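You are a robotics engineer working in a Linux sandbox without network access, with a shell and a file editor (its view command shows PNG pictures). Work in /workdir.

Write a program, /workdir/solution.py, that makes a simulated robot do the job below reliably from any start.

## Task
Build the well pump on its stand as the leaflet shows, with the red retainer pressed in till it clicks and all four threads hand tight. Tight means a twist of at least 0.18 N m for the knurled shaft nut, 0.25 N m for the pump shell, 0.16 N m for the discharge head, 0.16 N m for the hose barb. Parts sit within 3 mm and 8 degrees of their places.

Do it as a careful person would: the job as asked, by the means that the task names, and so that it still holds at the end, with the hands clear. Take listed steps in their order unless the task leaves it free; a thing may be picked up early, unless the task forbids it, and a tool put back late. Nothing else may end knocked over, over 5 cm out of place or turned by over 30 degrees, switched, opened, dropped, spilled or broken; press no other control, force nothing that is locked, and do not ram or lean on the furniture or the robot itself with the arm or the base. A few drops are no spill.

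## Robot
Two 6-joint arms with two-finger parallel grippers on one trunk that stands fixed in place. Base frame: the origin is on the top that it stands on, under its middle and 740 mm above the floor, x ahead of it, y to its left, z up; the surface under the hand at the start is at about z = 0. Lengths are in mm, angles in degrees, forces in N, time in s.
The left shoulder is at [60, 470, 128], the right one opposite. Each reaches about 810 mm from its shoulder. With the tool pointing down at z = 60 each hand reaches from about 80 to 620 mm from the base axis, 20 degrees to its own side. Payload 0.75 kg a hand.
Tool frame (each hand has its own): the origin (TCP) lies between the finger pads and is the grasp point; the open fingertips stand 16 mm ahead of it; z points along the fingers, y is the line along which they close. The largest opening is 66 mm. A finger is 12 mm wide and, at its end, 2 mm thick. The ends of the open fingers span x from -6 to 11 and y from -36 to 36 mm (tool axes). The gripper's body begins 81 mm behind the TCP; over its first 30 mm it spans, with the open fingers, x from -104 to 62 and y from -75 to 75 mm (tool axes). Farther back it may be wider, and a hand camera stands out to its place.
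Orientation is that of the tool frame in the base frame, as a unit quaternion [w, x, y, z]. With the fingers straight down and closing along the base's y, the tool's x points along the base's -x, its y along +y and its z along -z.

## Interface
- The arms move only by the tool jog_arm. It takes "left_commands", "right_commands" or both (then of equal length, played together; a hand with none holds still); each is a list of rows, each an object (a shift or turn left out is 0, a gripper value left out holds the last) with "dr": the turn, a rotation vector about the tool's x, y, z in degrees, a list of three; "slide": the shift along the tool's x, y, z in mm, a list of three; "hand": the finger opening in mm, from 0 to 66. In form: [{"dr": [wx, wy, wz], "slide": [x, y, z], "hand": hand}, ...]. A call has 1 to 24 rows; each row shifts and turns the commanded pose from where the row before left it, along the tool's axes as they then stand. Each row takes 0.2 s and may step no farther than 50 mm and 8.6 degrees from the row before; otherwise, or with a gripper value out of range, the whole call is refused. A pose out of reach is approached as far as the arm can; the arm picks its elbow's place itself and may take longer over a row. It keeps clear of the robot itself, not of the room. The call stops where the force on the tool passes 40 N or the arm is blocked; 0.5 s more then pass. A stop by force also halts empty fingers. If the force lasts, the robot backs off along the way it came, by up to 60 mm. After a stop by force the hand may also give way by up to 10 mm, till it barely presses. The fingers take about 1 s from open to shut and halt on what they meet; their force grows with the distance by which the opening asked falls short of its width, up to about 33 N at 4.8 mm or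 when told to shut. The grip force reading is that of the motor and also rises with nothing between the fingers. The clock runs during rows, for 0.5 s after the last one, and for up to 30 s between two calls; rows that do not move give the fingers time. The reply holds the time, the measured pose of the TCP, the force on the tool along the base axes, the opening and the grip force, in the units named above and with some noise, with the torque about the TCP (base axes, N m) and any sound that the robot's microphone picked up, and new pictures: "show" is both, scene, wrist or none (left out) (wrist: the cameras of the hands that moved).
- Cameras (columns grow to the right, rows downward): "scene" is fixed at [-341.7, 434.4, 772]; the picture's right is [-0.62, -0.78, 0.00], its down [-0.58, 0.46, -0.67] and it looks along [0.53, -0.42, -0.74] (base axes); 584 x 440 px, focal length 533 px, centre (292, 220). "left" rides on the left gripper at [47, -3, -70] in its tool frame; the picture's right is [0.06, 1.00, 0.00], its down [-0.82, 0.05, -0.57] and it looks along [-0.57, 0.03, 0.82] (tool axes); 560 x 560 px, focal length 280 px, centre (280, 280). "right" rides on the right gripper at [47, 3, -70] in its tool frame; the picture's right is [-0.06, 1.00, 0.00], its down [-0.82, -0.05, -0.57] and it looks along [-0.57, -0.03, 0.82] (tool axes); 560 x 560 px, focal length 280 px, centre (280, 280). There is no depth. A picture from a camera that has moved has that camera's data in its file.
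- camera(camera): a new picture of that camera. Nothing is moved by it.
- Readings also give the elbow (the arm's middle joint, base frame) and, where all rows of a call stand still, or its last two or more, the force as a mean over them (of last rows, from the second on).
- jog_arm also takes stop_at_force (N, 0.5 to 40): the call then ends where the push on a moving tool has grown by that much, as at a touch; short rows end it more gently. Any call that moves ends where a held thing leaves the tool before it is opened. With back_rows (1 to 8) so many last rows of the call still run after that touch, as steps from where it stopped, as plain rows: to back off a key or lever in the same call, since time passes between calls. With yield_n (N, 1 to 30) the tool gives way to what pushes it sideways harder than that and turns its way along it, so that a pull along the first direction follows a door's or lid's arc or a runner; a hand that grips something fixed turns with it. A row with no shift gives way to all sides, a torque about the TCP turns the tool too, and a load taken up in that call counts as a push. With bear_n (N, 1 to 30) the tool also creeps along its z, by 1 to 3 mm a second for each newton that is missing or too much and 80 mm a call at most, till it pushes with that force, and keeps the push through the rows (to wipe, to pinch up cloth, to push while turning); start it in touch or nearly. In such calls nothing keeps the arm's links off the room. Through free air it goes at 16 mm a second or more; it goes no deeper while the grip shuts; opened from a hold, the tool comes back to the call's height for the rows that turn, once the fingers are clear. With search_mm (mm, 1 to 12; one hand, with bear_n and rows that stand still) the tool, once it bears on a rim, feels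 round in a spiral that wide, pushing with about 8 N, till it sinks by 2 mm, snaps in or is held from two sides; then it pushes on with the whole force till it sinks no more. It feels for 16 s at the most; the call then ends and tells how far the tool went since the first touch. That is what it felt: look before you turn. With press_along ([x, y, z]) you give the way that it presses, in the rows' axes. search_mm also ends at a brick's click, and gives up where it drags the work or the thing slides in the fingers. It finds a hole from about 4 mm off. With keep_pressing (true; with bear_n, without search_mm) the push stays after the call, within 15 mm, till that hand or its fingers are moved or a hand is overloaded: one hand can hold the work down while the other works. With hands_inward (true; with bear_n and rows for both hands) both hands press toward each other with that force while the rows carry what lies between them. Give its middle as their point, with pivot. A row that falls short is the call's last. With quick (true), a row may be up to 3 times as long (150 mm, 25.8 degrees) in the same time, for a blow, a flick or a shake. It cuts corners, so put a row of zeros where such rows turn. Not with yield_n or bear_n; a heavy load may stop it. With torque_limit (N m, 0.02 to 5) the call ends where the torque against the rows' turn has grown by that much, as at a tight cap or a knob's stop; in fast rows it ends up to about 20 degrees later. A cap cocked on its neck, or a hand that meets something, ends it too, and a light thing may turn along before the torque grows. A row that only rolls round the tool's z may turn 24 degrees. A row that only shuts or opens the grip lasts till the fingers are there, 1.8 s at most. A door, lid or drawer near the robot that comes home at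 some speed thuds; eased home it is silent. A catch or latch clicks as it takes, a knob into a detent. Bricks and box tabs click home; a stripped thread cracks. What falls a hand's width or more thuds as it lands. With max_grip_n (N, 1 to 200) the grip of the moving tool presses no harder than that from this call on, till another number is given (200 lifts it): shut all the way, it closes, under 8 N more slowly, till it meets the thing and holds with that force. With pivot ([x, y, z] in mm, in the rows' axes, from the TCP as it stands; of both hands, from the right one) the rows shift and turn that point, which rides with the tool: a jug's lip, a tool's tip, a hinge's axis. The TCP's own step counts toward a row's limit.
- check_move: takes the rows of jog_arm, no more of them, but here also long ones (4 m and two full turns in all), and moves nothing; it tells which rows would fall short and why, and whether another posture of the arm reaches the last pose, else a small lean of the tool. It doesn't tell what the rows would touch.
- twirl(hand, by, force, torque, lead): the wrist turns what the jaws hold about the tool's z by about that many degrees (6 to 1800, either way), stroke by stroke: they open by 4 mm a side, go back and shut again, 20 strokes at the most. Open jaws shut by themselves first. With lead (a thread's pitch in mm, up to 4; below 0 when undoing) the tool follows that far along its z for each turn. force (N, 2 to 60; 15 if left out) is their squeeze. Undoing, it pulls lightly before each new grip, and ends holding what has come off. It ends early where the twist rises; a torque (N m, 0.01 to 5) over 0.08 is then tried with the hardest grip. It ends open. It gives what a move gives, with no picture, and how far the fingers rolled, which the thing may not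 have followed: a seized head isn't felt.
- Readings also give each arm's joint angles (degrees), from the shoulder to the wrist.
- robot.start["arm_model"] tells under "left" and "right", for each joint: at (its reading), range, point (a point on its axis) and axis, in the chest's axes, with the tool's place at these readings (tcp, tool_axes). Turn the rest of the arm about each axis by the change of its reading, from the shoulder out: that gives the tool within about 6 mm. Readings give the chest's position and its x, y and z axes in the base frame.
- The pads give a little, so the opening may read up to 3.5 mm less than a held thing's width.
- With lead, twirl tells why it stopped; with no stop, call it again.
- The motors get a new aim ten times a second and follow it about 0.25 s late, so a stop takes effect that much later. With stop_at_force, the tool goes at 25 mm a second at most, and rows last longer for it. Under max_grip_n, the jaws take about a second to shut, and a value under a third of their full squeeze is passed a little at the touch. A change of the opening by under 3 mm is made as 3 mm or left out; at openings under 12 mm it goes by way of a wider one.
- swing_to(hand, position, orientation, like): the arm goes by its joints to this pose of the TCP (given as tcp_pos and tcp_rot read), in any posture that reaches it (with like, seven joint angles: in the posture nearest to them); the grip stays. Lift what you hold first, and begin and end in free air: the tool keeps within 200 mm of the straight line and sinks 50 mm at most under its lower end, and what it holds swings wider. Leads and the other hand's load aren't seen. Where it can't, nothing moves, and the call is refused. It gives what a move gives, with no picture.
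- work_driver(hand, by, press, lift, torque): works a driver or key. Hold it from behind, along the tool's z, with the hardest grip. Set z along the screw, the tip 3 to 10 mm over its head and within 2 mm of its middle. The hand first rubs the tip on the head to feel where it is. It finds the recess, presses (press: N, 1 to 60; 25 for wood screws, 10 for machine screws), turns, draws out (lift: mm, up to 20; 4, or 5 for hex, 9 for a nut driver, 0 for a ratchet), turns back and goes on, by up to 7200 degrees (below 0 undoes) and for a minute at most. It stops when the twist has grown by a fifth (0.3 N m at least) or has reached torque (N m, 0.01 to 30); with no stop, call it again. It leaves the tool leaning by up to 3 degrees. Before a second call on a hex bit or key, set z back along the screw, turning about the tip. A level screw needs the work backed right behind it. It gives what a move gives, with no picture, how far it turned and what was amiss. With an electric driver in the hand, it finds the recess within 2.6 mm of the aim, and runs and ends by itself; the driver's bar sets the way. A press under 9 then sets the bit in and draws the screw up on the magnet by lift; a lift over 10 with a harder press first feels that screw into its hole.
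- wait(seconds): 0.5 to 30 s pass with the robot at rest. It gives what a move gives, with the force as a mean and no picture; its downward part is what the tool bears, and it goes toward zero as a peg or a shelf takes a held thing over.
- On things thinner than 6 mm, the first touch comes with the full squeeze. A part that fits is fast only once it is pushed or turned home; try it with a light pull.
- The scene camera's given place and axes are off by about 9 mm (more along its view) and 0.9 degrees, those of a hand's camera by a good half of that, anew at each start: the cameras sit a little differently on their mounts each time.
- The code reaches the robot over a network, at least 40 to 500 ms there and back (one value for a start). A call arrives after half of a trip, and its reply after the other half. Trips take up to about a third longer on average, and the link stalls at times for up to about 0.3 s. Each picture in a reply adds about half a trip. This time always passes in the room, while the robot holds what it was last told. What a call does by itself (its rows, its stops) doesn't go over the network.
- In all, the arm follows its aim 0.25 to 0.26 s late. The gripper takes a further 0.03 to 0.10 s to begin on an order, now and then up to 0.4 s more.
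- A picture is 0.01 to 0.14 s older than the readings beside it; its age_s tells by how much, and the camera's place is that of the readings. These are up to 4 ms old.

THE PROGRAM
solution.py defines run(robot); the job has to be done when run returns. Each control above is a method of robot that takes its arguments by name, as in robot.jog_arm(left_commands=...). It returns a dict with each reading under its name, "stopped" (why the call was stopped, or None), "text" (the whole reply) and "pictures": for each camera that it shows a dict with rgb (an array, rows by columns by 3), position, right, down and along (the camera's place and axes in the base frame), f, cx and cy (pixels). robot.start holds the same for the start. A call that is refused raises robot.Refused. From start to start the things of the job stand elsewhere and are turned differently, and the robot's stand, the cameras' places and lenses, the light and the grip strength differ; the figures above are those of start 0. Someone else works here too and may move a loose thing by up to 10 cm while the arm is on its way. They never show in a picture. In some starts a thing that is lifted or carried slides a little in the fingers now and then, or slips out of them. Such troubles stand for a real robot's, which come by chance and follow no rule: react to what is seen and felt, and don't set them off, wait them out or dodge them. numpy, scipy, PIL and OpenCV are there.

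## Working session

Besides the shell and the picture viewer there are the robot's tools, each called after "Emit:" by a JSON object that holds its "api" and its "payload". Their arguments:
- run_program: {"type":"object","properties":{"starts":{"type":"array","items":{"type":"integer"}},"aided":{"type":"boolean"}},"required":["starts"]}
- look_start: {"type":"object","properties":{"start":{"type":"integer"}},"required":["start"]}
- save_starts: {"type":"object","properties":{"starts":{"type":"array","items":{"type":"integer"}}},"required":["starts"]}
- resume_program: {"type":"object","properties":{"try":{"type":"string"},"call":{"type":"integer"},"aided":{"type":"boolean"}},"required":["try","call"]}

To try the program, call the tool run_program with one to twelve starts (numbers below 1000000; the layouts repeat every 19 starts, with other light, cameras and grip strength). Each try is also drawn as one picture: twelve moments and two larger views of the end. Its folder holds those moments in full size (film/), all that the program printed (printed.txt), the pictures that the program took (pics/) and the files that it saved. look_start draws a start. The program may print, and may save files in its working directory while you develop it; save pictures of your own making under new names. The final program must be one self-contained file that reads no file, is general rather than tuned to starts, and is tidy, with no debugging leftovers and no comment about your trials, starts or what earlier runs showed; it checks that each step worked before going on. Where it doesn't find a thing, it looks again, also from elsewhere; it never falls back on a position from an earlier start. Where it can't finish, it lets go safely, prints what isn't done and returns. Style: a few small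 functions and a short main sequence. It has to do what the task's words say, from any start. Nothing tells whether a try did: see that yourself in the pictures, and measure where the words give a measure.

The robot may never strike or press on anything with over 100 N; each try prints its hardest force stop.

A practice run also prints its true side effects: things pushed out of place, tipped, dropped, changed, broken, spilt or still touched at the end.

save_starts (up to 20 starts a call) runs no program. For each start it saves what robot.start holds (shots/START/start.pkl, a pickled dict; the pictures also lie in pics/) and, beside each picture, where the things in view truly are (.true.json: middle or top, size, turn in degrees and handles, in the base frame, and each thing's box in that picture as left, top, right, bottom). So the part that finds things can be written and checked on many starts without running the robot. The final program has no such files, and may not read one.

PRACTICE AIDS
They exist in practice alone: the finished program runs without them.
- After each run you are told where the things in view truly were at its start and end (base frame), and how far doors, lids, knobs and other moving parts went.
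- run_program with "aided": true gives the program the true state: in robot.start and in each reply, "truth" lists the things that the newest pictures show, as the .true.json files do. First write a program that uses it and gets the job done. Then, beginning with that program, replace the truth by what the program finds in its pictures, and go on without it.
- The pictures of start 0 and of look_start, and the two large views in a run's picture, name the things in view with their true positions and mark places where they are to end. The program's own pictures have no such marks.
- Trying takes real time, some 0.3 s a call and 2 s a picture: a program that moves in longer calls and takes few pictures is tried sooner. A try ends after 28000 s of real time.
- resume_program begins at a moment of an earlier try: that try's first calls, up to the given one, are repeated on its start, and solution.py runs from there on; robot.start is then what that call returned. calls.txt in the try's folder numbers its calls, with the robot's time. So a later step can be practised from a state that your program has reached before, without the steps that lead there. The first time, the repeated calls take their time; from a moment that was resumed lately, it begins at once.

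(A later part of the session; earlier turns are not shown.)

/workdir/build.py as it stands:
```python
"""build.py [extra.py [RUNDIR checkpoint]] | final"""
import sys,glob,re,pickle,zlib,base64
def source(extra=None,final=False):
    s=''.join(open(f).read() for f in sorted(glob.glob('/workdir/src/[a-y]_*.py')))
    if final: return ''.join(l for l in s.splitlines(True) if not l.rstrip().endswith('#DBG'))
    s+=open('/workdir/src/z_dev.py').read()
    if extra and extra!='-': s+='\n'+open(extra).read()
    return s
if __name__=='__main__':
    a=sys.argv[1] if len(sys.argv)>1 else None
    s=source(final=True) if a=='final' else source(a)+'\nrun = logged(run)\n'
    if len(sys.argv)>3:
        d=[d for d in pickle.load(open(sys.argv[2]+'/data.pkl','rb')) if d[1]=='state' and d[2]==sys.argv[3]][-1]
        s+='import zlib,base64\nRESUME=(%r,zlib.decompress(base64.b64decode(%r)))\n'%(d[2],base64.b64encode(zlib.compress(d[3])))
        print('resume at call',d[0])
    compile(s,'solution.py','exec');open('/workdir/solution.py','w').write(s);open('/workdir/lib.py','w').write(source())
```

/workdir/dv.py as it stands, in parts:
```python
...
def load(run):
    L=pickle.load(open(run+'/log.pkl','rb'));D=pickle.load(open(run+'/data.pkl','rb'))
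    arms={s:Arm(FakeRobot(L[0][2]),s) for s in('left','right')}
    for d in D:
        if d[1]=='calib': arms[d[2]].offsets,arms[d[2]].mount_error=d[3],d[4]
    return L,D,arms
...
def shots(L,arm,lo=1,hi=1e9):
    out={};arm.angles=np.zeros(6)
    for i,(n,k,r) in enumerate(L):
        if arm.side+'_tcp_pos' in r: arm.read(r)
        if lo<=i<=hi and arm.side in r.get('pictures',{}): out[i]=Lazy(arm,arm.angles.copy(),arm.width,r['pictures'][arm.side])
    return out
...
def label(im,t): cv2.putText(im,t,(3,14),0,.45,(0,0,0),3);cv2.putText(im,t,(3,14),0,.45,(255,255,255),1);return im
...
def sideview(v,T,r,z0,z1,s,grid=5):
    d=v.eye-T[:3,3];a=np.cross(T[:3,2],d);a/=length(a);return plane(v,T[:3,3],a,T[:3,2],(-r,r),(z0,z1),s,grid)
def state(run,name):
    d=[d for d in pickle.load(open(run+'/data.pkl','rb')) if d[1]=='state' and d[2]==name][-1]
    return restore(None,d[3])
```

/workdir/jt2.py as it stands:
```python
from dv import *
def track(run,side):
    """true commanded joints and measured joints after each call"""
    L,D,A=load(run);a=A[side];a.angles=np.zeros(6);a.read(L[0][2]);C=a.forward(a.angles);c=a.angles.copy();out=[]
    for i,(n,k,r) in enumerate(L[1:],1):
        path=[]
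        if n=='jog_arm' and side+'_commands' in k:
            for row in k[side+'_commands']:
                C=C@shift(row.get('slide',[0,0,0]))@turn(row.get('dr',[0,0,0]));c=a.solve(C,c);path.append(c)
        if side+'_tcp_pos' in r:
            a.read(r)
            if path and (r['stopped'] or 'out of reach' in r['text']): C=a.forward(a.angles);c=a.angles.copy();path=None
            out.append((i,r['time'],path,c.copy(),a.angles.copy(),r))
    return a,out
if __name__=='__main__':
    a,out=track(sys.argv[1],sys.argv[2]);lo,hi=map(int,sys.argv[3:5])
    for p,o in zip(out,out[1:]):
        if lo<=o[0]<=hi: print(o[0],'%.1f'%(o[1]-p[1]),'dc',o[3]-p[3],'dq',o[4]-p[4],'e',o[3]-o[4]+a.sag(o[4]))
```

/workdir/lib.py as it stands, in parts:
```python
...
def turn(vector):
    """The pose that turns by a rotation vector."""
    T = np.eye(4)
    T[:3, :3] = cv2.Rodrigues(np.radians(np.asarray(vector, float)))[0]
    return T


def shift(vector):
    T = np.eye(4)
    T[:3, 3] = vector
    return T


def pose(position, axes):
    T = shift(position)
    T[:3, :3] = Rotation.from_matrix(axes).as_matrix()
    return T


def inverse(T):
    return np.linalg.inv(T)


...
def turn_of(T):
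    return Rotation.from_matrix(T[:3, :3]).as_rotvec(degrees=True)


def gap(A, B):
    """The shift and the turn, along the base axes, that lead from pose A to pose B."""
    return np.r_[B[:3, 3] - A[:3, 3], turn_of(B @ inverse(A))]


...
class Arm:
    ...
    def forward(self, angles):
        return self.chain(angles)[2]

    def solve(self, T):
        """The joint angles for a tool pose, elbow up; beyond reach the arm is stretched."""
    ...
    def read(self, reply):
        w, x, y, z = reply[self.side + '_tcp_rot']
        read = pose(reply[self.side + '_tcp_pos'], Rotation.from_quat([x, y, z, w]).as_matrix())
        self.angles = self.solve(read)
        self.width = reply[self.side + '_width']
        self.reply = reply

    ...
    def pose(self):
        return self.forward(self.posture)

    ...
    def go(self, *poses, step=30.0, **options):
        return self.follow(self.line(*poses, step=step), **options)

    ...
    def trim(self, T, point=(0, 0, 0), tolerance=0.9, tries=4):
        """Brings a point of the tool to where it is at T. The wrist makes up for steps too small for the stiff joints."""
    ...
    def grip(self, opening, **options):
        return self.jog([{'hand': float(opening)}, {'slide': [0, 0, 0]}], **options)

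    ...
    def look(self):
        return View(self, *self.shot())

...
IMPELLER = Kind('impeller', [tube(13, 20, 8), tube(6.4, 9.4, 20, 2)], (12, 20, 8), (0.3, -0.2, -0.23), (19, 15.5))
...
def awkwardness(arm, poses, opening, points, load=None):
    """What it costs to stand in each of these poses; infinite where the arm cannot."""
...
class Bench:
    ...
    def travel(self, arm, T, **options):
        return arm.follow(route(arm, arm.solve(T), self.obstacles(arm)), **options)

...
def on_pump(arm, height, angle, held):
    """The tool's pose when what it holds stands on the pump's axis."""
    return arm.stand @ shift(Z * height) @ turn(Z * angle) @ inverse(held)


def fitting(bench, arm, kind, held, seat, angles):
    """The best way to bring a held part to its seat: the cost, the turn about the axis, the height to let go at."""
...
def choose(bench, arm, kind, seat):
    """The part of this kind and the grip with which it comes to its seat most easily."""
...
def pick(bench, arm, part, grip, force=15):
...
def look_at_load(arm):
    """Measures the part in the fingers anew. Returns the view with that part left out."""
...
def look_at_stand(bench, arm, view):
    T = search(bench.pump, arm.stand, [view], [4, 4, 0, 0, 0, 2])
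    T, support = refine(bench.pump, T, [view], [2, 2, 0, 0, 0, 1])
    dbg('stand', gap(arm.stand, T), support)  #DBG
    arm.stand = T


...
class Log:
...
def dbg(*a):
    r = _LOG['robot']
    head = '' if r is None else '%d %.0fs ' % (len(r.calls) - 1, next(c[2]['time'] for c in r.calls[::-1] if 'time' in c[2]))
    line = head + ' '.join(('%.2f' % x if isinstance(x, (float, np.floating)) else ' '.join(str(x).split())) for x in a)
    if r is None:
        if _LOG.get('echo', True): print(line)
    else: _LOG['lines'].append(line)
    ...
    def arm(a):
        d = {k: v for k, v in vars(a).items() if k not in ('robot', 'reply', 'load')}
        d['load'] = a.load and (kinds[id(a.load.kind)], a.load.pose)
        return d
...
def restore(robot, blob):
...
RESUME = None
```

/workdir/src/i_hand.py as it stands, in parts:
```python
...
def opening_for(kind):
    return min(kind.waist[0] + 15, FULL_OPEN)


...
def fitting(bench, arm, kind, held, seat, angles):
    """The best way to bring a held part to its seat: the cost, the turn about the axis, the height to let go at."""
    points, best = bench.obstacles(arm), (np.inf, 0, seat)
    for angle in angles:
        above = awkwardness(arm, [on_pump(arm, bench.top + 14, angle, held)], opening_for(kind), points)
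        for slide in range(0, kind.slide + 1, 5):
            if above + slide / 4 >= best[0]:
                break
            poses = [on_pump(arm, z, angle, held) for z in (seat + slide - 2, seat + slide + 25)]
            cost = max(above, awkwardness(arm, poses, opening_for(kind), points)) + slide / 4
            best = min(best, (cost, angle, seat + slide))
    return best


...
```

View /workdir/tmp/m.png

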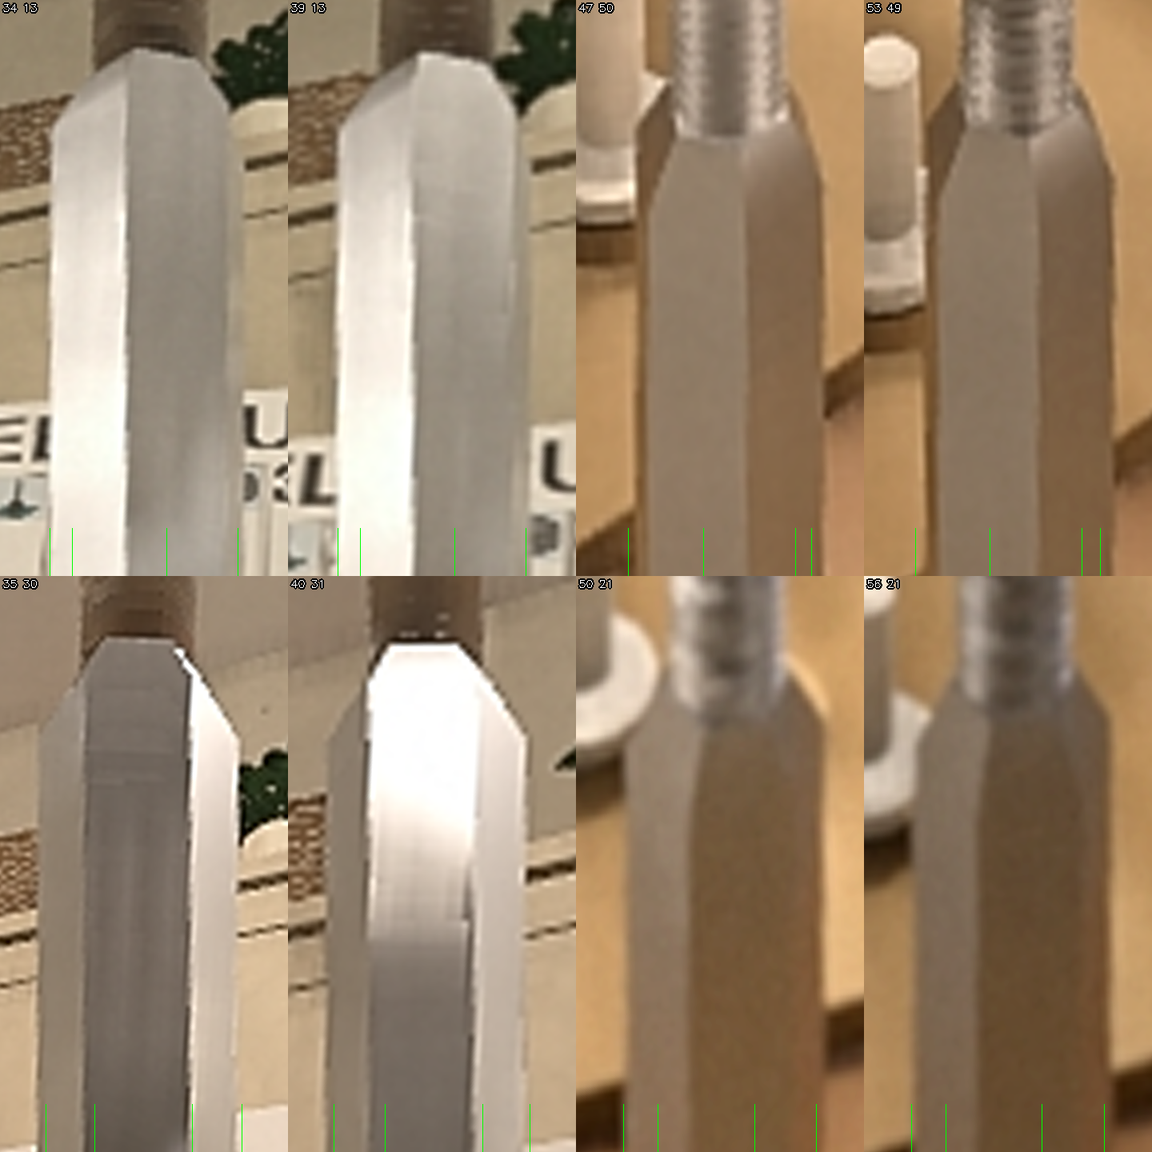

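```bash
cd /workdir && sed -i 's/c=a.solve(C,c)/c=a.solve(C)/' jt2.py && python jt2.py runs/009_start0 left 47 61; python jt2.py runs/009_start2 left 50 65; python jt2.py runs/009_start2 right 29 37; sed -n 1,200p runs/009_start0/calls.txt | sed -n '60,63p' | cut -c1-300; python - <<'E'
import pickle
L=pickle.load(open('/workdir/runs/009_start0/log.pkl','rb'));r=L[61][2];print([l for l in r['text'].split('\n') if not l.startswith(('left_','right_','chest'))],list(r))
E
```

```text
47 2.2 dc [ -1.55  25.22 -11.16 -10.88 -21.56  28.01] dq [ -0.46  24.37 -10.93 -11.19 -21.07  28.76] e [-0.43  1.28 -0.25 -0.92 -0.33  0.32]
48 1.2 dc [-0.03  1.    1.86 -0.99 -0.63  1.55] dq [-0.17  1.26  0.33 -0.6  -0.54  0.89] e [-0.28  1.03  1.28 -1.32 -0.42  0.98]
49 1.1 dc [-0.01  0.01  0.53  0.43 -0.24  0.47] dq [ 0.03  0.01  1.02 -0.21 -0.61  1.07] e [-0.32  1.03  0.79 -0.69 -0.04  0.38]
50 1.0 dc [ 0.02  0.   -1.49 -0.07  0.72 -1.15] dq [-0.06  0.15 -1.02  0.11  0.97 -0.71] e [-0.24  0.88  0.33 -0.86 -0.29 -0.06]
51 0.9 dc [ 0.   -1.31  1.52  0.19 -1.   -0.11] dq [ 0.04 -0.08  0.97 -0.03 -1.15  0.03] e [-0.28 -0.36  0.88 -0.64 -0.14 -0.2 ]
52 0.9 dc [ 0.02 -0.   -1.42 -0.11  0.82  0.06] dq [-0.02 -0.07 -0.44 -0.04  0.39  0.02] e [-0.24 -0.29 -0.1  -0.71  0.28 -0.16]
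54 2.1 dc [ 0.68  1.37  3.24 -1.67 -1.94  2.98] dq [ 0.02  0.14  2.09 -1.3  -1.64  2.43] e [ 0.42  0.93  1.05 -1.09 -0.03  0.4 ]
55 1.2 dc [-0.04  0.51  1.78 -0.81 -1.61  1.81] dq [-0.03  0.44  1.84 -0.71 -1.75  1.74] e [ 0.41  1.    0.99 -1.19  0.12  0.46]
56 0.9 dc [ 0.   -0.    0.    1.07 -0.04 -1.22] dq [ 0.07  0.06  0.07  0.4   0.13 -0.59] e [ 0.34  0.94  0.92 -0.52 -0.05 -0.17]
58 2.3 dc [-0.03  0.9   2.23 -1.72 -1.86  3.49] dq [ 0.2   0.63  1.6  -1.56 -1.5   2.49] e [ 0.11  1.21  1.54 -0.67 -0.42  0.83]
59 1.7 dc [-0.55  0.2   0.47 -0.29 -0.47  0.57] dq [ 0.08 -0.07  0.38 -0.59 -0.32  0.75] e [-0.52  1.48  1.64 -0.37 -0.56  0.65]
61 16.9 dc [0. 0. 0. 0. 0. 0.] dq [-0.06  0.19 -0.12  0.23 -0.03 -1.07] e [-0.46  1.3   1.76 -0.61 -0.53  1.72]
50 3.9 dc [ -4.96  -0.52 -29.82   7.97 -19.9  -67.67] dq [ -5.73  -1.47 -29.11   8.09 -19.73 -67.5 ] e [ 0.74  0.79 -0.11 -1.05  0.26 -0.13]
51 1.7 dc [-0.7   0.4   1.64  0.71 -0.2   1.28] dq [-0.02  0.42  0.72  0.4  -0.35  1.01] e [ 0.07  0.78  0.81 -0.74  0.4   0.13]
52 1.3 dc [-0.   -0.    0.   -0.63  0.41 -0.75] dq [-0.01  0.08 -0.13 -0.1   0.5  -0.44] e [ 0.08  0.7   0.93 -1.27  0.31 -0.18]
53 1.2 dc [ 0.    0.   -0.    0.12 -0.59  0.78] dq [ 0.05  0.01  0.08 -0.24 -0.01  0.29] e [ 0.03  0.69  0.86 -0.91 -0.27  0.31]
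54 1.3 dc [-0.   -0.   -0.   -0.05 -0.03  0.09] dq [-0.01 -0.    0.04 -0.01 -0.04  0.02] e [ 0.04  0.69  0.82 -0.95 -0.27  0.39]
55 1.2 dc [ 0.    0.   -0.   -0.   -0.06  0.01] dq [-0.07  0.03  0.06  0.01 -0.52  0.24] e [ 0.11  0.66  0.76 -0.96  0.2   0.15]
57 3.0 dc [-0.03  0.79  2.07 -1.03 -1.9   1.77] dq [ 0.04  0.51  1.91 -1.01 -1.65  1.68] e [ 0.04  0.93  0.91 -0.98 -0.05  0.24]
58 1.4 dc [-0.03  0.6   1.75 -1.35 -1.78  2.03] dq [ 0.03  0.68  1.51 -1.42 -1.63  1.97] e [-0.01  0.86  1.14 -0.91 -0.2   0.3 ]
59 1.3 dc [-0.   -0.    0.   -0.04  0.37  0.05] dq [-0.06 -0.05  0.22 -0.01 -0.09 -0.07] e [ 0.05  0.9   0.91 -0.94  0.26  0.42]
60 1.2 dc [-0.   -0.    0.   -0.03 -0.65  0.08] dq [-0.    0.    0.13 -0.31 -0.27  0.41] e [ 0.05  0.9   0.79 -0.66 -0.13  0.09]
62 3.4 dc [-0.03  1.04  2.16 -1.64 -2.28  2.62] dq [-0.14  0.5   1.89 -1.45 -2.5   2.38] e [ 0.17  1.44  1.04 -0.85  0.09  0.32]
63 2.0 dc [ 0.55  0.24  0.48 -0.48 -0.52  0.69] dq [ 0.11  0.04  0.24 -0.72 -0.2   0.62] e [ 0.61  1.64  1.28 -0.61 -0.23  0.39]
65 17.7 dc [0. 0. 0. 0. 0. 0.] dq [-0.12  0.04  0.42  0.09 -0.69 -1.28] e [ 0.73  1.6   0.86 -0.69  0.46  1.66]
29 3.4 dc [ -2.31  14.14 -11.38 -30.85 -12.05  65.45] dq [ -2.    13.42 -12.02 -30.31 -11.41  64.56] e [-0.68  1.39 -0.05 -0.04 -0.42  0.33]
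30 4.1 dc [  1.72  12.02  15.62 -15.84 -11.2   28.87] dq [  0.65  12.13  14.91 -16.46 -11.45  29.52] e [ 0.39  1.31  0.52  0.58 -0.17 -0.31]
31 1.3 dc [ 0.44  0.01 -1.42  0.93  0.51 -1.2 ] dq [ 0.58  0.29 -0.96  0.99  0.63 -0.99] e [ 0.25  1.04  0.07  0.53 -0.29 -0.52]
32 1.2 dc [-0.01 -1.33  1.54 -0.83 -0.47  1.01] dq [ 0.05  0.05  0.85 -1.04 -0.29  1.36] e [ 0.19 -0.35  0.75  0.74 -0.47 -0.87]
33 1.3 dc [-0.    0.02 -1.32  0.78  0.58 -1.47] dq [ 0.04 -0.3  -0.17  0.66  0.34 -1.19] e [ 0.14 -0.03 -0.4   0.86 -0.23 -1.15]
34 1.2 dc [-0.    0.   -0.   -0.89 -0.44  1.4 ] dq [-0.02 -0.08 -0.29 -0.6  -0.29  0.61] e [ 0.16  0.05 -0.11  0.57 -0.38 -0.35]
36 3.2 dc [-0.63  3.1   2.09 -1.4  -1.31  3.19] dq [-0.35  1.97  1.08 -1.63 -1.3   2.92] e [-0.12  1.19  0.88  0.8  -0.38 -0.07]
37 1.7 dc [ 0.55  1.41  0.42 -1.18 -0.58  2.11] dq [ 0.05  1.34  0.43 -1.52 -0.46  2.63] e [ 0.38  1.26  0.85  1.13 -0.5  -0.6 ]
60 135.6 s camera
61 152.4 s jog_arm
62 152.4 s camera
['time: 152.4', "left joints allow a turn about the tool's z of: [90.0, -250.0]", 'the left tool went since the first touch: [0.0, -0.5, -1.2]'] ['stopped', 'text', 'time', 'left_tcp_pos', 'left_tcp_rot', 'left_contact_force', 'left_mean force', 'left_ft_torque', 'left_width', 'left_grip_force', 'left_joint angles', 'left_elbow', 'right_tcp_pos', 'right_tcp_rot', 'right_contact_force', 'right_mean force', 'right_ft_torque', 'right_width', 'right_grip_force', 'right_joint angles', 'right_elbow', "left joints allow a turn about the tool's z of", 'the left tool went since the first touch', 'chest position', 'chest axes', 'pictures']
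```

```bash
cd /workdir
cat > e4.py <<'E'
def run(robot):
    bench = restore(robot, RESUME[1]); arm = bench.left
    pick(bench, arm, *choose(bench, arm, IMPELLER, 59))
    cost, angle, height = fitting(bench, arm, IMPELLER, arm.load.pose, 59, range(0, 360, 60))
    at = lambda z, d=0: on_pump(arm, z, angle + d, arm.load.pose)
    bench.travel(arm, at(200), rest=2, look=True)
    look_at_stand(bench, arm, look_at_load(arm))
    arm.go(at(193), step=10); arm.trim(at(193), arm.load.pose[:3, 3], 1.5)
    arm.go(at(158), step=5)
    def tell(t):
        P = inverse(arm.stand) @ arm.pose @ arm.load.pose
        dbg(t, P[:3, 3], turn_of(turn(-Z * angle) @ P), arm.reply['left_contact_force'], arm.reply['left_ft_torque'])
        return P[2, 3]
    for d in (0, 3, 6, 10, 15, 20, 25, 30, 35, 0, -3, -6, -10, -15, -20, -25, -30):
        arm.go(at(156, d), step=3); 
        arm.go(at(144, d), step=3, touching=True, rest=2)
        if tell(d) < 146.5:
            arm.go(at(134, d), step=3, touching=True, rest=2); tell('deeper')
        arm.go(at(157, d), step=4, touching=True)
    arm.go(at(155, 0), step=3); look_at_load(arm); tell('release')
    arm.grip(34); arm.go(arm.pose @ shift(-30 * Z), step=10, rest=2, look=True)
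E
python build.py e4.py runs/009_start0 imp0
```

```text
resume at call 40
```

Emit:
{"api": "resume_program", "payload": {"try": "009_start0", "call": 40}}

```text
start 0: the program ran to its end; ended at 201 s after 65 calls; force stops 0; side effects: none; picture: runs/010_start0/film.png
truly, at the start (base frame, mm): pump stand middle [195.0, -36.0, 93.0], turned -82.0 degrees; impeller middle [95.0, 284.0, 18.0], turned 66.0 degrees; diffuser middle [243.0, 352.0, 17.0], turned 162.0 degrees; impeller middle [97.0, 215.0, 18.0], turned -90.0 degrees; diffuser middle [247.0, 215.0, 19.0], turned -90.0 degrees; impeller middle [114.0, 119.0, 18.0], turned 12.0 degrees; diffuser middle [247.0, 133.0, 19.0], turned -90.0 degrees; impeller middle [29.0, 321.0, 18.0], turned -173.0 degrees; diffuser middle [173.0, 297.0, 19.0], turned -90.0 degrees; impeller middle [23.0, 215.0, 18.0], turned -90.0 degrees; diffuser middle [173.0, 215.0, 19.0], turned -90.0 degrees; inlet screen middle [61.0, -181.0, 21.0], turned -61.0 degrees; bearing sleeve middle [173.0, 160.0, 14.0], turned 19.0 degrees; valve poppet middle [129.0, -181.0, 29.0], turned -89.0 degrees; knurled shaft nut middle [-12.0, 127.0, 14.0], turned 169.0 degrees; pump shell middle [220.0, -269.0, 86.0], turned -89.0 degrees
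truly, at the end (base frame, mm): pump stand middle [195.0, -36.0, 93.0], turned -82.0 degrees; impeller middle [95.0, 284.0, 18.0], turned 66.0 degrees; diffuser middle [243.0, 352.0, 17.0], turned 162.0 degrees; impeller middle [97.0, 215.0, 18.0], turned -90.0 degrees; diffuser middle [247.0, 215.0, 19.0], turned -90.0 degrees; impeller middle [114.0, 119.0, 18.0], turned 12.0 degrees; diffuser middle [247.0, 133.0, 19.0], turned -90.0 degrees; impeller middle [29.0, 321.0, 18.0], turned -173.0 degrees; diffuser middle [173.0, 297.0, 19.0], turned -90.0 degrees; impeller middle [195.0, -37.0, 161.0], turned 160.0 degrees; diffuser middle [173.0, 215.0, 19.0], turned -90.0 degrees; inlet screen middle [195.0, -36.0, 31.0], turned -53.0 degrees; bearing sleeve middle [173.0, 160.0, 14.0], turned 19.0 degrees; valve poppet middle [129.0, -181.0, 29.0], turned -89.0 degrees; knurled shaft nut middle [-12.0, 127.0, 14.0], turned 169.0 degrees; pump shell middle [220.0, -269.0, 86.0], turned -89.0 degrees
```

```bash
cd /workdir && cat runs/010_start0/dbg.txt | cut -c1-150 | tail -26
```

```text
3 110s trim [-0.98 -0.35 0.81] [-0.16 0.35 -0.09]
4 111s trim [ 0.41 -0.67 0.29] [-0.07 -0.42 -0.15]
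5 113s gripped 17.70 [ 0.38 -0.86 0.25 -0.18 -0.4 0.59]
6 115s route 107
8 124s load [ 0.88 0.33 -0.96 -0.15 -0.03 0.12] 0.77 17.70
8 124s stand [-0.52 0.7 -0. -0. -0. -0.91] 0.61
9 124s trim [-0.34 -0.06 0.6 ] [-0.02 0.12 0.22]
12 130s 0 [ 0.37 0.14 149.9 ] [ 0.13 -0.47 -0.4 ] [1.0, 2.4, 6.0] [0.1, 0.02, 0.01]
15 134s 3 [ 0.14 0.25 150.89] [-0.53 -0.46 2.92] [0.0, 1.2, 7.2] [0.15, 0.08, -0.06]
18 138s 6 [ 0.2 -0.08 151.1 ] [-0.07 -0.33 5.78] [1.2, 0.3, 4.6] [0.11, 0.02, -0.12]
21 142s 10 [ 0.08 0.08 153.4 ] [ 0.41 -0.65 10.04] [0.3, 6.3, 7.5] [0.06, 0.0, -0.07]
24 146s 15 [ 0.27 0.54 153.55] [ 0.16 -0.77 15.39] [1.0, 4.0, 9.1] [0.15, 0.06, -0.04]
27 150s 20 [ 0.53 2.19 153.84] [ 0.19 -1.06 20.29] [0.4, 5.7, 9.3] [0.21, 0.14, -0.11]
30 154s 25 [ 0.29 2.21 153.66] [-0.06 -1.52 25.4 ] [-1.3, 2.8, 8.9] [0.18, 0.07, -0.04]
33 158s 30 [ 0.38 1.77 153.7 ] [ 0.26 -1.18 30.43] [-1.0, 0.0, 7.2] [-0.1, 0.03, 0.05]
36 162s 35 [ 0.03 1.85 153.74] [ 0.39 -0.88 35.28] [-0.3, 0.5, 8.7] [0.04, 0.0, 0.07]
39 167s 0 [ 0.84 1.63 150.75] [ 0.25 -0.84 0.51] [0.4, 0.7, 9.7] [0.1, 0.06, -0.01]
42 171s -3 [ 0.93 0.91 150.85] [-0.07 -0.98 -2.95] [-0.1, -2.4, 3.4] [-0.09, -0.05, 0.09]
45 175s -6 [ 0.96 0.81 152.76] [ 0.14 -0.87 -6.32] [-0.8, 6.0, 8.0] [0.16, 0.05, -0.01]
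48 179s -10 [ 1.5 1.42 153.19] [-0.13 -1.18 -9.73] [-0.8, 3.4, 11.3] [0.16, 0.08, 0.01]
51 184s -15 [ 1.65 1.48 153.52] [ 0.44 -1.3 -14.82] [-0.4, 2.7, 10.7] [0.11, 0.05, 0.07]
54 188s -20 [ 1.55 1.17 153.76] [ 0.05 -1.25 -20.14] [0.0, 1.0, 10.4] [0.13, 0.09, -0.03]
57 191s -25 [ 1.58 1.1 154.06] [ -0.07 -1.65 -25.11] [0.3, 2.2, 12.5] [0.22, 0.08, -0.06]
60 195s -30 [ 1.74 0.92 154.17] [ 0.03 -1.62 -30.02] [0.3, 1.3, 12.7] [0.17, 0.08, -0.04]
63 198s load [ 0.72 0.4 -1.01 -0.04 5.64 -0.11] 0.63 17.70
63 198s release [ 0. 0.59 151.47] [ 0.26 5.53 -0.03] [3.5, -4.0, 1.1] [-0.04, 0.0, -0.06]
```

```bash
cd /workdir && cat > t5.py <<'E'
from dv import *
b=state('runs/009_start0','imp0')
L=pickle.load(open('runs/010_start0/log.pkl','rb'));SL=shots(L,b.left);print(list(SL))
ims=[label(sideview(SL[i](),b.left.stand,26,125,190,8,0),str(i)) for i in list(SL)[-2:]]
L,D,A=load('runs/009_start0');v=shots(L,A['right'])[34]()
ims.append(cv2.resize(v.rgb[::-1,::-1,::-1][150:330,170:470],None,fx=3,fy=3,interpolation=cv2.INTER_CUBIC))
W=np.zeros((540,1740,3),np.uint8);x=0
for im in ims: W[:im.shape[0],x:x+im.shape[1]]=im;x+=im.shape[1]
cv2.imwrite('tmp/m.png',W)
E
python t5.py; ls runs/005_start0/pics | head -40 | tr '\n' ' '
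```

```text
[1, 2, 8, 63, 65]
000_left.json 000_left.png 000_right.json 000_right.png 000_scene.json 000_scene.png 138_right.json 138_right.png 138_scene.json 138_scene.png 139_right.json 139_right.png 141_right.json 141_right.png 143_right.json 143_right.png 146_right.json 146_right.png 150_left.json 150_left.png 151_left.json 151_left.png 152_left.json 152_left.png 153_left.json 153_left.png 155_left.json 155_left.png 156_left.json 156_left.png 157_left.json 157_left.png 158_left.json 158_left.png 159_left.json 159_left.png 161_left.json 161_left.png 162_left.json 162_left.png 
```

View /workdir/tmp/m.png

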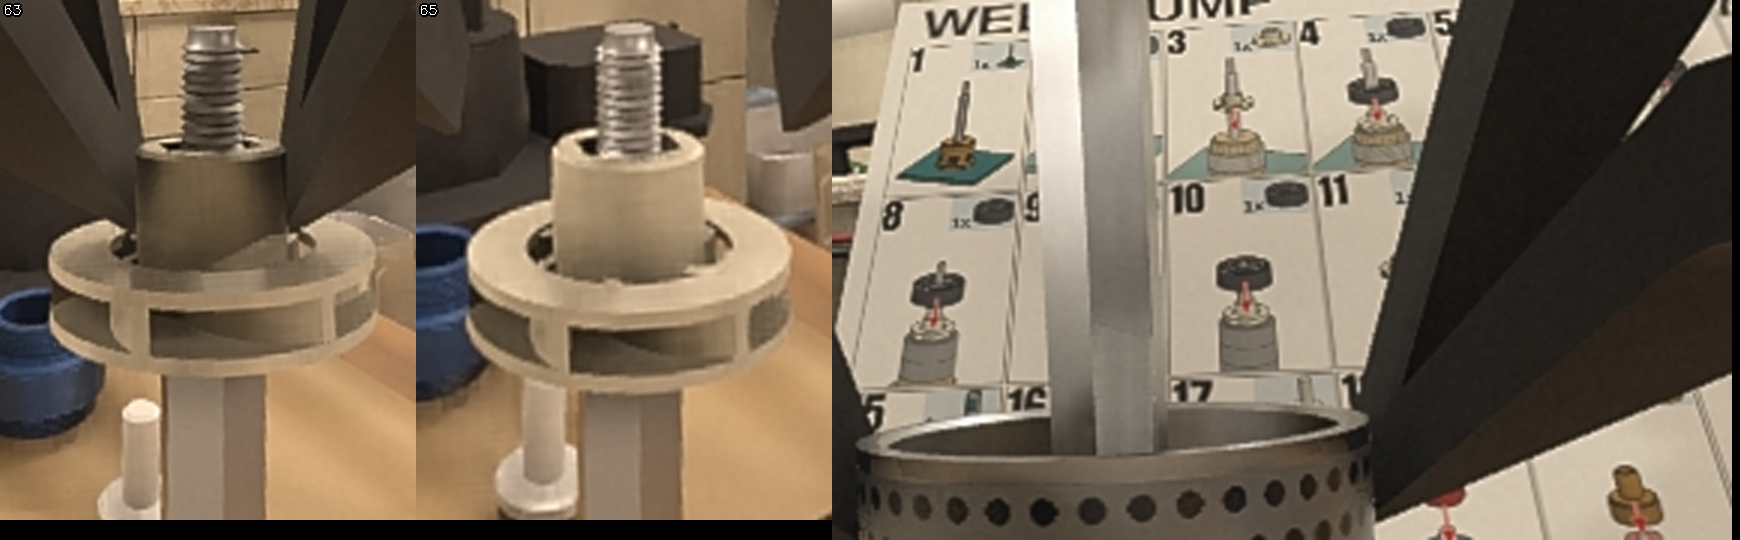

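```bash
cd /workdir && cat > e4.py <<'E'
def run(robot):
    bench = restore(robot, RESUME[1]); arm = bench.left
    pick(bench, arm, *choose(bench, arm, IMPELLER, 59))
    cost, angle, height = fitting(bench, arm, IMPELLER, arm.load.pose, 59, range(0, 360, 60))
    held = arm.load.pose
    at = lambda z, d=0: on_pump(arm, z, angle + d, arm.load.pose)
    bench.travel(arm, at(200), rest=2, look=True)
    look_at_stand(bench, arm, look_at_load(arm))
    arm.go(at(193), step=10); arm.trim(at(193), arm.load.pose[:3, 3], 1.5)
    arm.go(at(160), step=5)
    def tell(t):
        P = inverse(arm.stand) @ arm.pose @ arm.load.pose
        dbg(t, P[:3, 3], turn_of(turn(-Z * angle) @ P), arm.reply['left_contact_force'], arm.reply['left_ft_torque'])
        return P[2, 3]
    for d in (0, -2, 2, -4, 4):
        arm.go(at(160, d), step=5); arm.trim(at(160, d), arm.load.pose[:3, 3], 0.7, 3); tell('release')
        arm.grip(30); robot.wait(seconds=1); r = robot.camera(camera='left'); arm.reply = dict(arm.reply, pictures=r['pictures']); v = arm.look()
        t = [t for t in r['truth'] if t['name'] == 'impeller' and abs(t['centre'][1] + 36) < 10]
        dbg('TRUTH', t)
        if not t or t[0]['centre'][2] < 140: break
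        arm.go(at(t[0]['centre'][2] - 10, d), step=5); arm.grip(0); look_at_load(arm); tell('regripped')
        arm.go(at(161, d), step=3); tell('lifted')
    arm.go(arm.pose @ shift(-30 * Z), step=10, rest=2, look=True)
E
python build.py e4.py runs/009_start0 imp0
```

```text
resume at call 40
```

Emit:
{"api": "resume_program", "payload": {"try": "009_start0", "call": 40, "aided": true}}

```text
start 0: the program ran to its end; ended at 169 s after 50 calls; force stops 0; side effects: wp impeller is still touched; picture: runs/011_start0/film.png
truly, at the start (base frame, mm): pump stand middle [195.0, -36.0, 93.0], turned -82.0 degrees; impeller middle [95.0, 284.0, 18.0], turned 66.0 degrees; diffuser middle [243.0, 352.0, 17.0], turned 162.0 degrees; impeller middle [97.0, 215.0, 18.0], turned -90.0 degrees; diffuser middle [247.0, 215.0, 19.0], turned -90.0 degrees; impeller middle [114.0, 119.0, 18.0], turned 12.0 degrees; diffuser middle [247.0, 133.0, 19.0], turned -90.0 degrees; impeller middle [29.0, 321.0, 18.0], turned -173.0 degrees; diffuser middle [173.0, 297.0, 19.0], turned -90.0 degrees; impeller middle [23.0, 215.0, 18.0], turned -90.0 degrees; diffuser middle [173.0, 215.0, 19.0], turned -90.0 degrees; inlet screen middle [61.0, -181.0, 21.0], turned -61.0 degrees; bearing sleeve middle [173.0, 160.0, 14.0], turned 19.0 degrees; valve poppet middle [129.0, -181.0, 29.0], turned -89.0 degrees; knurled shaft nut middle [-12.0, 127.0, 14.0], turned 169.0 degrees; pump shell middle [220.0, -269.0, 86.0], turned -89.0 degrees
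truly, at the end (base frame, mm): pump stand middle [195.0, -36.0, 93.0], turned -82.0 degrees; impeller middle [95.0, 284.0, 18.0], turned 66.0 degrees; diffuser middle [243.0, 352.0, 17.0], turned 162.0 degrees; impeller middle [97.0, 215.0, 18.0], turned -90.0 degrees; diffuser middle [247.0, 215.0, 19.0], turned -90.0 degrees; impeller middle [114.0, 119.0, 18.0], turned 12.0 degrees; diffuser middle [247.0, 133.0, 19.0], turned -90.0 degrees; impeller middle [29.0, 321.0, 18.0], turned -173.0 degrees; diffuser middle [173.0, 297.0, 19.0], turned -90.0 degrees; impeller middle [194.0, -37.0, 159.0], turned 158.0 degrees; diffuser middle [173.0, 215.0, 19.0], turned -90.0 degrees; inlet screen middle [195.0, -36.0, 31.0], turned -53.0 degrees; bearing sleeve middle [173.0, 160.0, 14.0], turned 19.0 degrees; valve poppet middle [129.0, -181.0, 29.0], turned -89.0 degrees; knurled shaft nut middle [-12.0, 127.0, 14.0], turned 169.0 degrees; pump shell middle [220.0, -269.0, 86.0], turned -89.0 degrees
Traceback (most recent call last):
  File "solution.py", line 998, in run
    try: main(robot)
         ~~~~^^^^^^^
  File "solution.py", line 1046, in run
    arm.go(at(t[0]['centre'][2] - 10, d), step=5); arm.grip(0); look_at_load(arm); tell('regripped')
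                                                                ~~~~~~~~~~~~^^^^^
  File "solution.py", line 913, in look_at_load
    raise Trouble('the %s has slipped' % load.kind.name)
<run_path>.Trouble: the impeller has slipped
```

```bash
cd /workdir && cat runs/011_start0/dbg.txt | cut -c1-220 | tail -n +9
```

```text
7 122s load [-0.29 0.57 0.5 -0.15 -0.54 0.15] 0.68 17.70
7 122s stand [-0.8 0.2 -0. -0. 0. 0.41] 0.62
8 124s trim [-0.77 0.79 0.49] [-0.05 -0.05 -0.27]
10 127s trim [-2.06 -0.83 1.43] [-0.05 -0.08 -0.12]
11 128s trim [-0.31 -0.99 2.33] [ 0.09 -0.54 -0.05]
12 129s trim [-1.66 2.08 -4.09] [ 0.83 -0.2 0.15]
13 130s release [ 2.81 0.23 157.66] [-0.23 -0.04 -0.38] [2.8, -2.4, 0.3] [-0.02, 0.0, -0.04]
16 132s TRUTH [{'name': 'impeller', 'centre': [194.0, -36.0, 160.0], 'size': [39.0, 40.0, 20.0], 'yaw': 157.0, 'tilt': 8, 'foot_top_z': [146.0, 174.0]}]
19 135s load [ 1.17 0.18 1.26 0.03 9.07 -0.11] 0.47 17.70
19 135s regripped [ 0.33 1.12 148.88] [1.21 8.64 0. ] [-1.5, 0.5, 2.0] [-0.09, -0.04, 0.09]
20 137s lifted [ 0.39 1.01 149.36] [-0.22 1.36 -0.12] [2.0, -7.2, -5.3] [-0.04, -0.05, 0.06]
21 139s trim [-0.03 -0.4 -6.21] [ 0.68 -0.47 -0.15]
22 140s trim [-0.41 -0.33 -7.71] [ 0.92 -0.17 0.4 ]
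23 140s trim [-0.23 -0.56 -1.64] [ 0.14 0.12 -0.26]
24 141s release [ -0.18 -0.53 161.25] [ 0.13 -0.12 -1.69] [0.2, -3.3, 1.5] [0.0, -0.04, 0.08]
27 144s TRUTH [{'name': 'impeller', 'centre': [195.0, -35.0, 161.0], 'size': [39.0, 40.0, 20.0], 'yaw': 157.0, 'tilt': 7, 'foot_top_z': [148.0, 173.0]}]
30 147s load [ 1.43 0.43 1.77 -0.8 -6.1 1.07] 0.68 17.70
30 147s regripped [ -0.27 0.09 151.31] [ 0.58 -6.49 -1.58] [1.2, 1.5, 2.5] [0.05, -0.03, 0.02]
31 149s lifted [ -2.1 0.83 157.81] [-0.1 0.44 -1.85] [-0.9, 2.7, -2.1] [-0.05, -0.01, 0.0]
32 150s trim [-0.14 -0.97 0.95] [-0.08 -0.01 0.24]
33 151s trim [0.23 0.51 0.12] [ 0.23 -0.12 0.15]
33 151s release [ 0.3 0.47 159.88] [-0.03 -0.26 1.85] [2.6, -3.3, -0.4] [0.05, 0.04, -0.05]
36 153s TRUTH [{'name': 'impeller', 'centre': [194.0, -37.0, 159.0], 'size': [39.0, 40.0, 20.0], 'yaw': 158.0, 'tilt': 7, 'foot_top_z': [146.0, 172.0]}]
39 156s load [ 1.53 0.63 0.19 -1.48 7.06 1.43] 0.64 18.00
39 156s regripped [ -0.91 -0.48 149.54] [3.22 6.43 1.92] [-0.9, 1.8, 0.7] [-0.11, -0.05, 0.04]
40 158s CUT left ['stopped in row 5 (left hand): the held thing left the tool; the commanded pose is now the measured one']
40 158s lifted [ -1.08 -0.97 160.58] [0.35 0.01 1.91] [0.5, 1.2, 0.8] [0.03, -0.14, -0.01]
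41 159s trim [-1.47 -1.25 -1. ] [-0.3 1.05 0.22]
42 160s trim [-1.25 -1.25 -0.95] [-0.17 0.44 -0.15]
43 161s trim [-1.09 -1.15 -1.01] [ 0.06 -0.14 -0.01]
44 162s release [ -1.04 -0.85 161.07] [-0.18 -0.53 -4.14] [-1.0, 3.0, -4.5] [0.02, -0.3, 0.01]
47 165s TRUTH [{'name': 'impeller', 'centre': [194.0, -37.0, 159.0], 'size': [39.0, 40.0, 20.0], 'yaw': 158.0, 'tilt': 8, 'foot_top_z': [145.0, 173.0]}]
50 169s load [ 5.24 -0.11 -0.18 0.08 1.21 -0.4 ] 0.34 17.40
50 169s Traceback (most recent call last): File "solution.py", line 998, in run try: main(robot) ~~~~^^^^^^^ File "solution.py", line 1046, in run arm.go(at(t[0]['centre'][2] - 10, d), step=5); arm.grip(0); look_at_load(
```

```bash
cd /workdir && cat > t6.py <<'E'
from jt2 import *
for run,side in (('runs/009_start0','left'),('runs/009_start2','left'),('runs/009_start2','right')):
    a,out=track(run,side);E=[];TAU=[]
    for p,o in zip(out,out[1:]):
        def tau(o):
            q=o[4];T=a.forward(q);J=np.array([gap(T,a.forward(q+d*1e-3))*1e3 for d in np.eye(6)]).T
            r=o[5];return J.T@np.r_[np.array(r[side+'_contact_force'])/1000*57.3,r[side+'_ft_torque']]
        if o[2] and abs(o[3]-p[3]).max()<5: E.append(o[3]-o[4]-(p[3]-p[4]));TAU.append(tau(o)-tau(p))
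    E=np.array(E);TAU=np.array(TAU);k=-(E*TAU).sum(0)/(E*E).sum(0)
    print(len(E),'Nm/deg',k.round(3),'res',(TAU+k*E).std(0),'of',TAU.std(0))
E
python t6.py
```

```text
13 Nm/deg [ 0.8   0.69  1.42 -0.15 -0.01  0.02] res [0.8  1.27 0.89 0.29 0.61 0.03] of [0.83 1.33 1.28 0.29 0.61 0.04]
29 Nm/deg [0.06 3.28 1.56 0.24 0.91 0.07] res [0.53 0.92 0.45 0.27 0.38 0.06] of [0.53 1.23 0.71 0.28 0.49 0.07]
9 Nm/deg [ 0.17  0.68  1.53  0.5  -0.08  0.08] res [0.64 0.49 0.58 0.34 0.47 0.03] of [0.64 0.68 1.08 0.37 0.47 0.05]
```

```bash
cd /workdir
python - <<'E'
p='/workdir/src/i_hand.py';s=open(p).read()
s=s.replace("""        above = awkwardness(arm, [on_pump(arm, bench.top + 14, angle, held)], opening_for(kind), points)
""","""        over = on_pump(arm, bench.top + 14, angle, held)
        above, roll = awkwardness(arm, [over], opening_for(kind), points), abs(arm.solve(over)[3]) / 4
""").replace("if above + slide / 4 >= best[0]","if above + roll + slide / 4 >= best[0]").replace("opening_for(kind), points)) + slide / 4","opening_for(kind), points)) + roll + slide / 4")
open(p,'w').write(s)
E
cat > e4.py <<'E'
PITCHES = (20,)
def run(robot):
    bench = restore(robot, RESUME[1]); arm = bench.left
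    pick(bench, arm, *choose(bench, arm, IMPELLER, 59), force=30)
    cost, angle, height = fitting(bench, arm, IMPELLER, arm.load.pose, 59, range(0, 360, 60))
    dbg(cost, angle, height)
    at = lambda z, d=(0, 0, 0), s=(0, 0, 0): on_pump(arm, z, angle, arm.load.pose @ inverse(shift(s) @ turn(d)))
    bench.travel(arm, at(200), rest=2, look=True)
    look_at_stand(bench, arm, look_at_load(arm))
    arm.go(at(193), step=10); arm.trim(at(193), arm.load.pose[:3, 3], 1.5)
    arm.go(at(158), step=5); dbg(arm.angles)
    def tell(t):
        P = inverse(arm.stand) @ arm.pose @ arm.load.pose
        dbg(t, P[:3, 3], turn_of(turn(-Z * angle) @ P), arm.reply['left_contact_force'], arm.reply['left_ft_torque'])
        return P[2, 3]
    z = tell('start')
    def down(n):
        nonlocal z
        for k in range(n):
            was = z; arm.go(at(z - 5), step=3, touching=True, rest=2); z = tell('down')
            if was - z < 1.5 or z < 125: break
    down(10)
    for name, ds, ss in (('yaw', Z, 0 * Z), ('x', X, 0 * Z), ('y', Y, 0 * Z), ('sx', 0 * Z, X), ('sy', 0 * Z, Y), ('yaw', 2 * Z, 0 * Z)):
        for a in (2, -2, 2, -2, 0):
            if z > 125: arm.go(at(z - 5, a * ds, a * ss), step=3, touching=True, rest=2); z = tell('%s %d' % (name, a))
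        if z > 125: down(10)
    look_at_load(arm); tell('now')
    if z < 130:
        for h in (110, 95, height): arm.go(at(h), step=4, touching=True); tell('on')
    arm.grip(34); arm.go(arm.pose @ shift(-30 * Z), step=10, rest=2, look=True)
E
python build.py e4.py runs/009_start0 imp0
```

```text
resume at call 40
```

Emit:
{"api": "resume_program", "payload": {"try": "009_start0", "call": 40}}

```text
start 0: the program ran to its end; ended at 103 s after 0 calls; force stops 0; side effects: none; picture: runs/012_start0/film.png
truly, at the start (base frame, mm): pump stand middle [195.0, -36.0, 93.0], turned -82.0 degrees; impeller middle [95.0, 284.0, 18.0], turned 66.0 degrees; diffuser middle [243.0, 352.0, 17.0], turned 162.0 degrees; impeller middle [97.0, 215.0, 18.0], turned -90.0 degrees; diffuser middle [247.0, 215.0, 19.0], turned -90.0 degrees; impeller middle [114.0, 119.0, 18.0], turned 12.0 degrees; diffuser middle [247.0, 133.0, 19.0], turned -90.0 degrees; impeller middle [29.0, 321.0, 18.0], turned -173.0 degrees; diffuser middle [173.0, 297.0, 19.0], turned -90.0 degrees; impeller middle [23.0, 215.0, 18.0], turned -90.0 degrees; diffuser middle [173.0, 215.0, 19.0], turned -90.0 degrees; inlet screen middle [61.0, -181.0, 21.0], turned -61.0 degrees; bearing sleeve middle [173.0, 160.0, 14.0], turned 19.0 degrees; valve poppet middle [129.0, -181.0, 29.0], turned -89.0 degrees; knurled shaft nut middle [-12.0, 127.0, 14.0], turned 169.0 degrees; pump shell middle [220.0, -269.0, 86.0], turned -89.0 degrees
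truly, at the end (base frame, mm): pump stand middle [195.0, -36.0, 93.0], turned -82.0 degrees; impeller middle [95.0, 284.0, 18.0], turned 66.0 degrees; diffuser middle [243.0, 352.0, 17.0], turned 162.0 degrees; impeller middle [97.0, 215.0, 18.0], turned -90.0 degrees; diffuser middle [247.0, 215.0, 19.0], turned -90.0 degrees; impeller middle [114.0, 119.0, 18.0], turned 12.0 degrees; diffuser middle [247.0, 133.0, 19.0], turned -90.0 degrees; impeller middle [29.0, 321.0, 18.0], turned -173.0 degrees; diffuser middle [173.0, 297.0, 19.0], turned -90.0 degrees; impeller middle [23.0, 215.0, 18.0], turned -90.0 degrees; diffuser middle [173.0, 215.0, 19.0], turned -90.0 degrees; inlet screen middle [195.0, -36.0, 31.0], turned -53.0 degrees; bearing sleeve middle [173.0, 160.0, 14.0], turned 19.0 degrees; valve poppet middle [129.0, -181.0, 29.0], turned -89.0 degrees; knurled shaft nut middle [-12.0, 127.0, 14.0], turned 169.0 degrees; pump shell middle [220.0, -269.0, 86.0], turned -89.0 degrees
Traceback (most recent call last):
  File "solution.py", line 999, in run
    try: main(robot)
         ~~~~^^^^^^^
  File "solution.py", line 1030, in run
    pick(bench, arm, *choose(bench, arm, IMPELLER, 59), force=30)
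                      ~~~~~~^^^^^^^^^^^^^^^^^^^^^^^^^^
  File "solution.py", line 871, in choose
    cost, yaw, pitch, part = min(options, key=lambda option: option[0])
                             ~~~^^^^^^^^^^^^^^^^^^^^^^^^^^^^^^^^^^^^^^^
ValueError: min() iterable argument is empty
```

```bash
cd /workdir && cat runs/012_start0/dbg.txt | cut -c1-220 | grep -v trim
```

```text
0 103s Traceback (most recent call last): File "solution.py", line 999, in run try: main(robot) ~~~~^^^^^^^ File "solution.py", line 1030, in run pick(bench, arm, *choose(bench, arm, IMPELLER, 59), force=30) ~~~~~~^^^^^^
```

```bash
cd /workdir && sed -i 's/^PITCHES = (20,)/PITCHES = (20,); IMPELLER.slide = 45/' e4.py && python build.py e4.py runs/009_start0 imp0
```

```text
resume at call 40
```

Emit:
{"api": "resume_program", "payload": {"try": "009_start0", "call": 40}}

```text
start 0: the program ran to its end; ended at 175 s after 48 calls; force stops 0; side effects: none; picture: runs/013_start0/film.png
truly, at the start (base frame, mm): pump stand middle [195.0, -36.0, 93.0], turned -82.0 degrees; impeller middle [95.0, 284.0, 18.0], turned 66.0 degrees; diffuser middle [243.0, 352.0, 17.0], turned 162.0 degrees; impeller middle [97.0, 215.0, 18.0], turned -90.0 degrees; diffuser middle [247.0, 215.0, 19.0], turned -90.0 degrees; impeller middle [114.0, 119.0, 18.0], turned 12.0 degrees; diffuser middle [247.0, 133.0, 19.0], turned -90.0 degrees; impeller middle [29.0, 321.0, 18.0], turned -173.0 degrees; diffuser middle [173.0, 297.0, 19.0], turned -90.0 degrees; impeller middle [23.0, 215.0, 18.0], turned -90.0 degrees; diffuser middle [173.0, 215.0, 19.0], turned -90.0 degrees; inlet screen middle [61.0, -181.0, 21.0], turned -61.0 degrees; bearing sleeve middle [173.0, 160.0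, 14.0], turned 19.0 degrees; valve poppet middle [129.0, -181.0, 29.0], turned -89.0 degrees; knurled shaft nut middle [-12.0, 127.0, 14.0], turned 169.0 degrees; pump shell middle [220.0, -269.0, 86.0], turned -89.0 degrees
truly, at the end (base frame, mm): pump stand middle [195.0, -36.0, 93.0], turned -82.0 degrees; impeller middle [95.0, 284.0, 18.0], turned 66.0 degrees; diffuser middle [243.0, 352.0, 17.0], turned 162.0 degrees; impeller middle [97.0, 215.0, 18.0], turned -90.0 degrees; diffuser middle [247.0, 215.0, 19.0], turned -90.0 degrees; impeller middle [195.0, -36.0, 157.0], turned 97.0 degrees; diffuser middle [247.0, 133.0, 19.0], turned -90.0 degrees; impeller middle [29.0, 321.0, 18.0], turned -173.0 degrees; diffuser middle [173.0, 297.0, 19.0], turned -90.0 degrees; impeller middle [23.0, 215.0, 18.0], turned -90.0 degrees; diffuser middle [173.0, 215.0, 19.0], turned -90.0 degrees; inlet screen middle [195.0, -36.0, 31.0], turned -53.0 degrees; bearing sleeve middle [173.0, 160.0, 14.0], turned 19.0 degrees; valve poppet middle [129.0, -181.0, 29.0], turned -89.0 degrees; knurled shaft nut middle [-12.0, 127.0, 14.0], turned 169.0 degrees; pump shell middle [220.0, -269.0, 86.0], turned -89.0 degrees
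```

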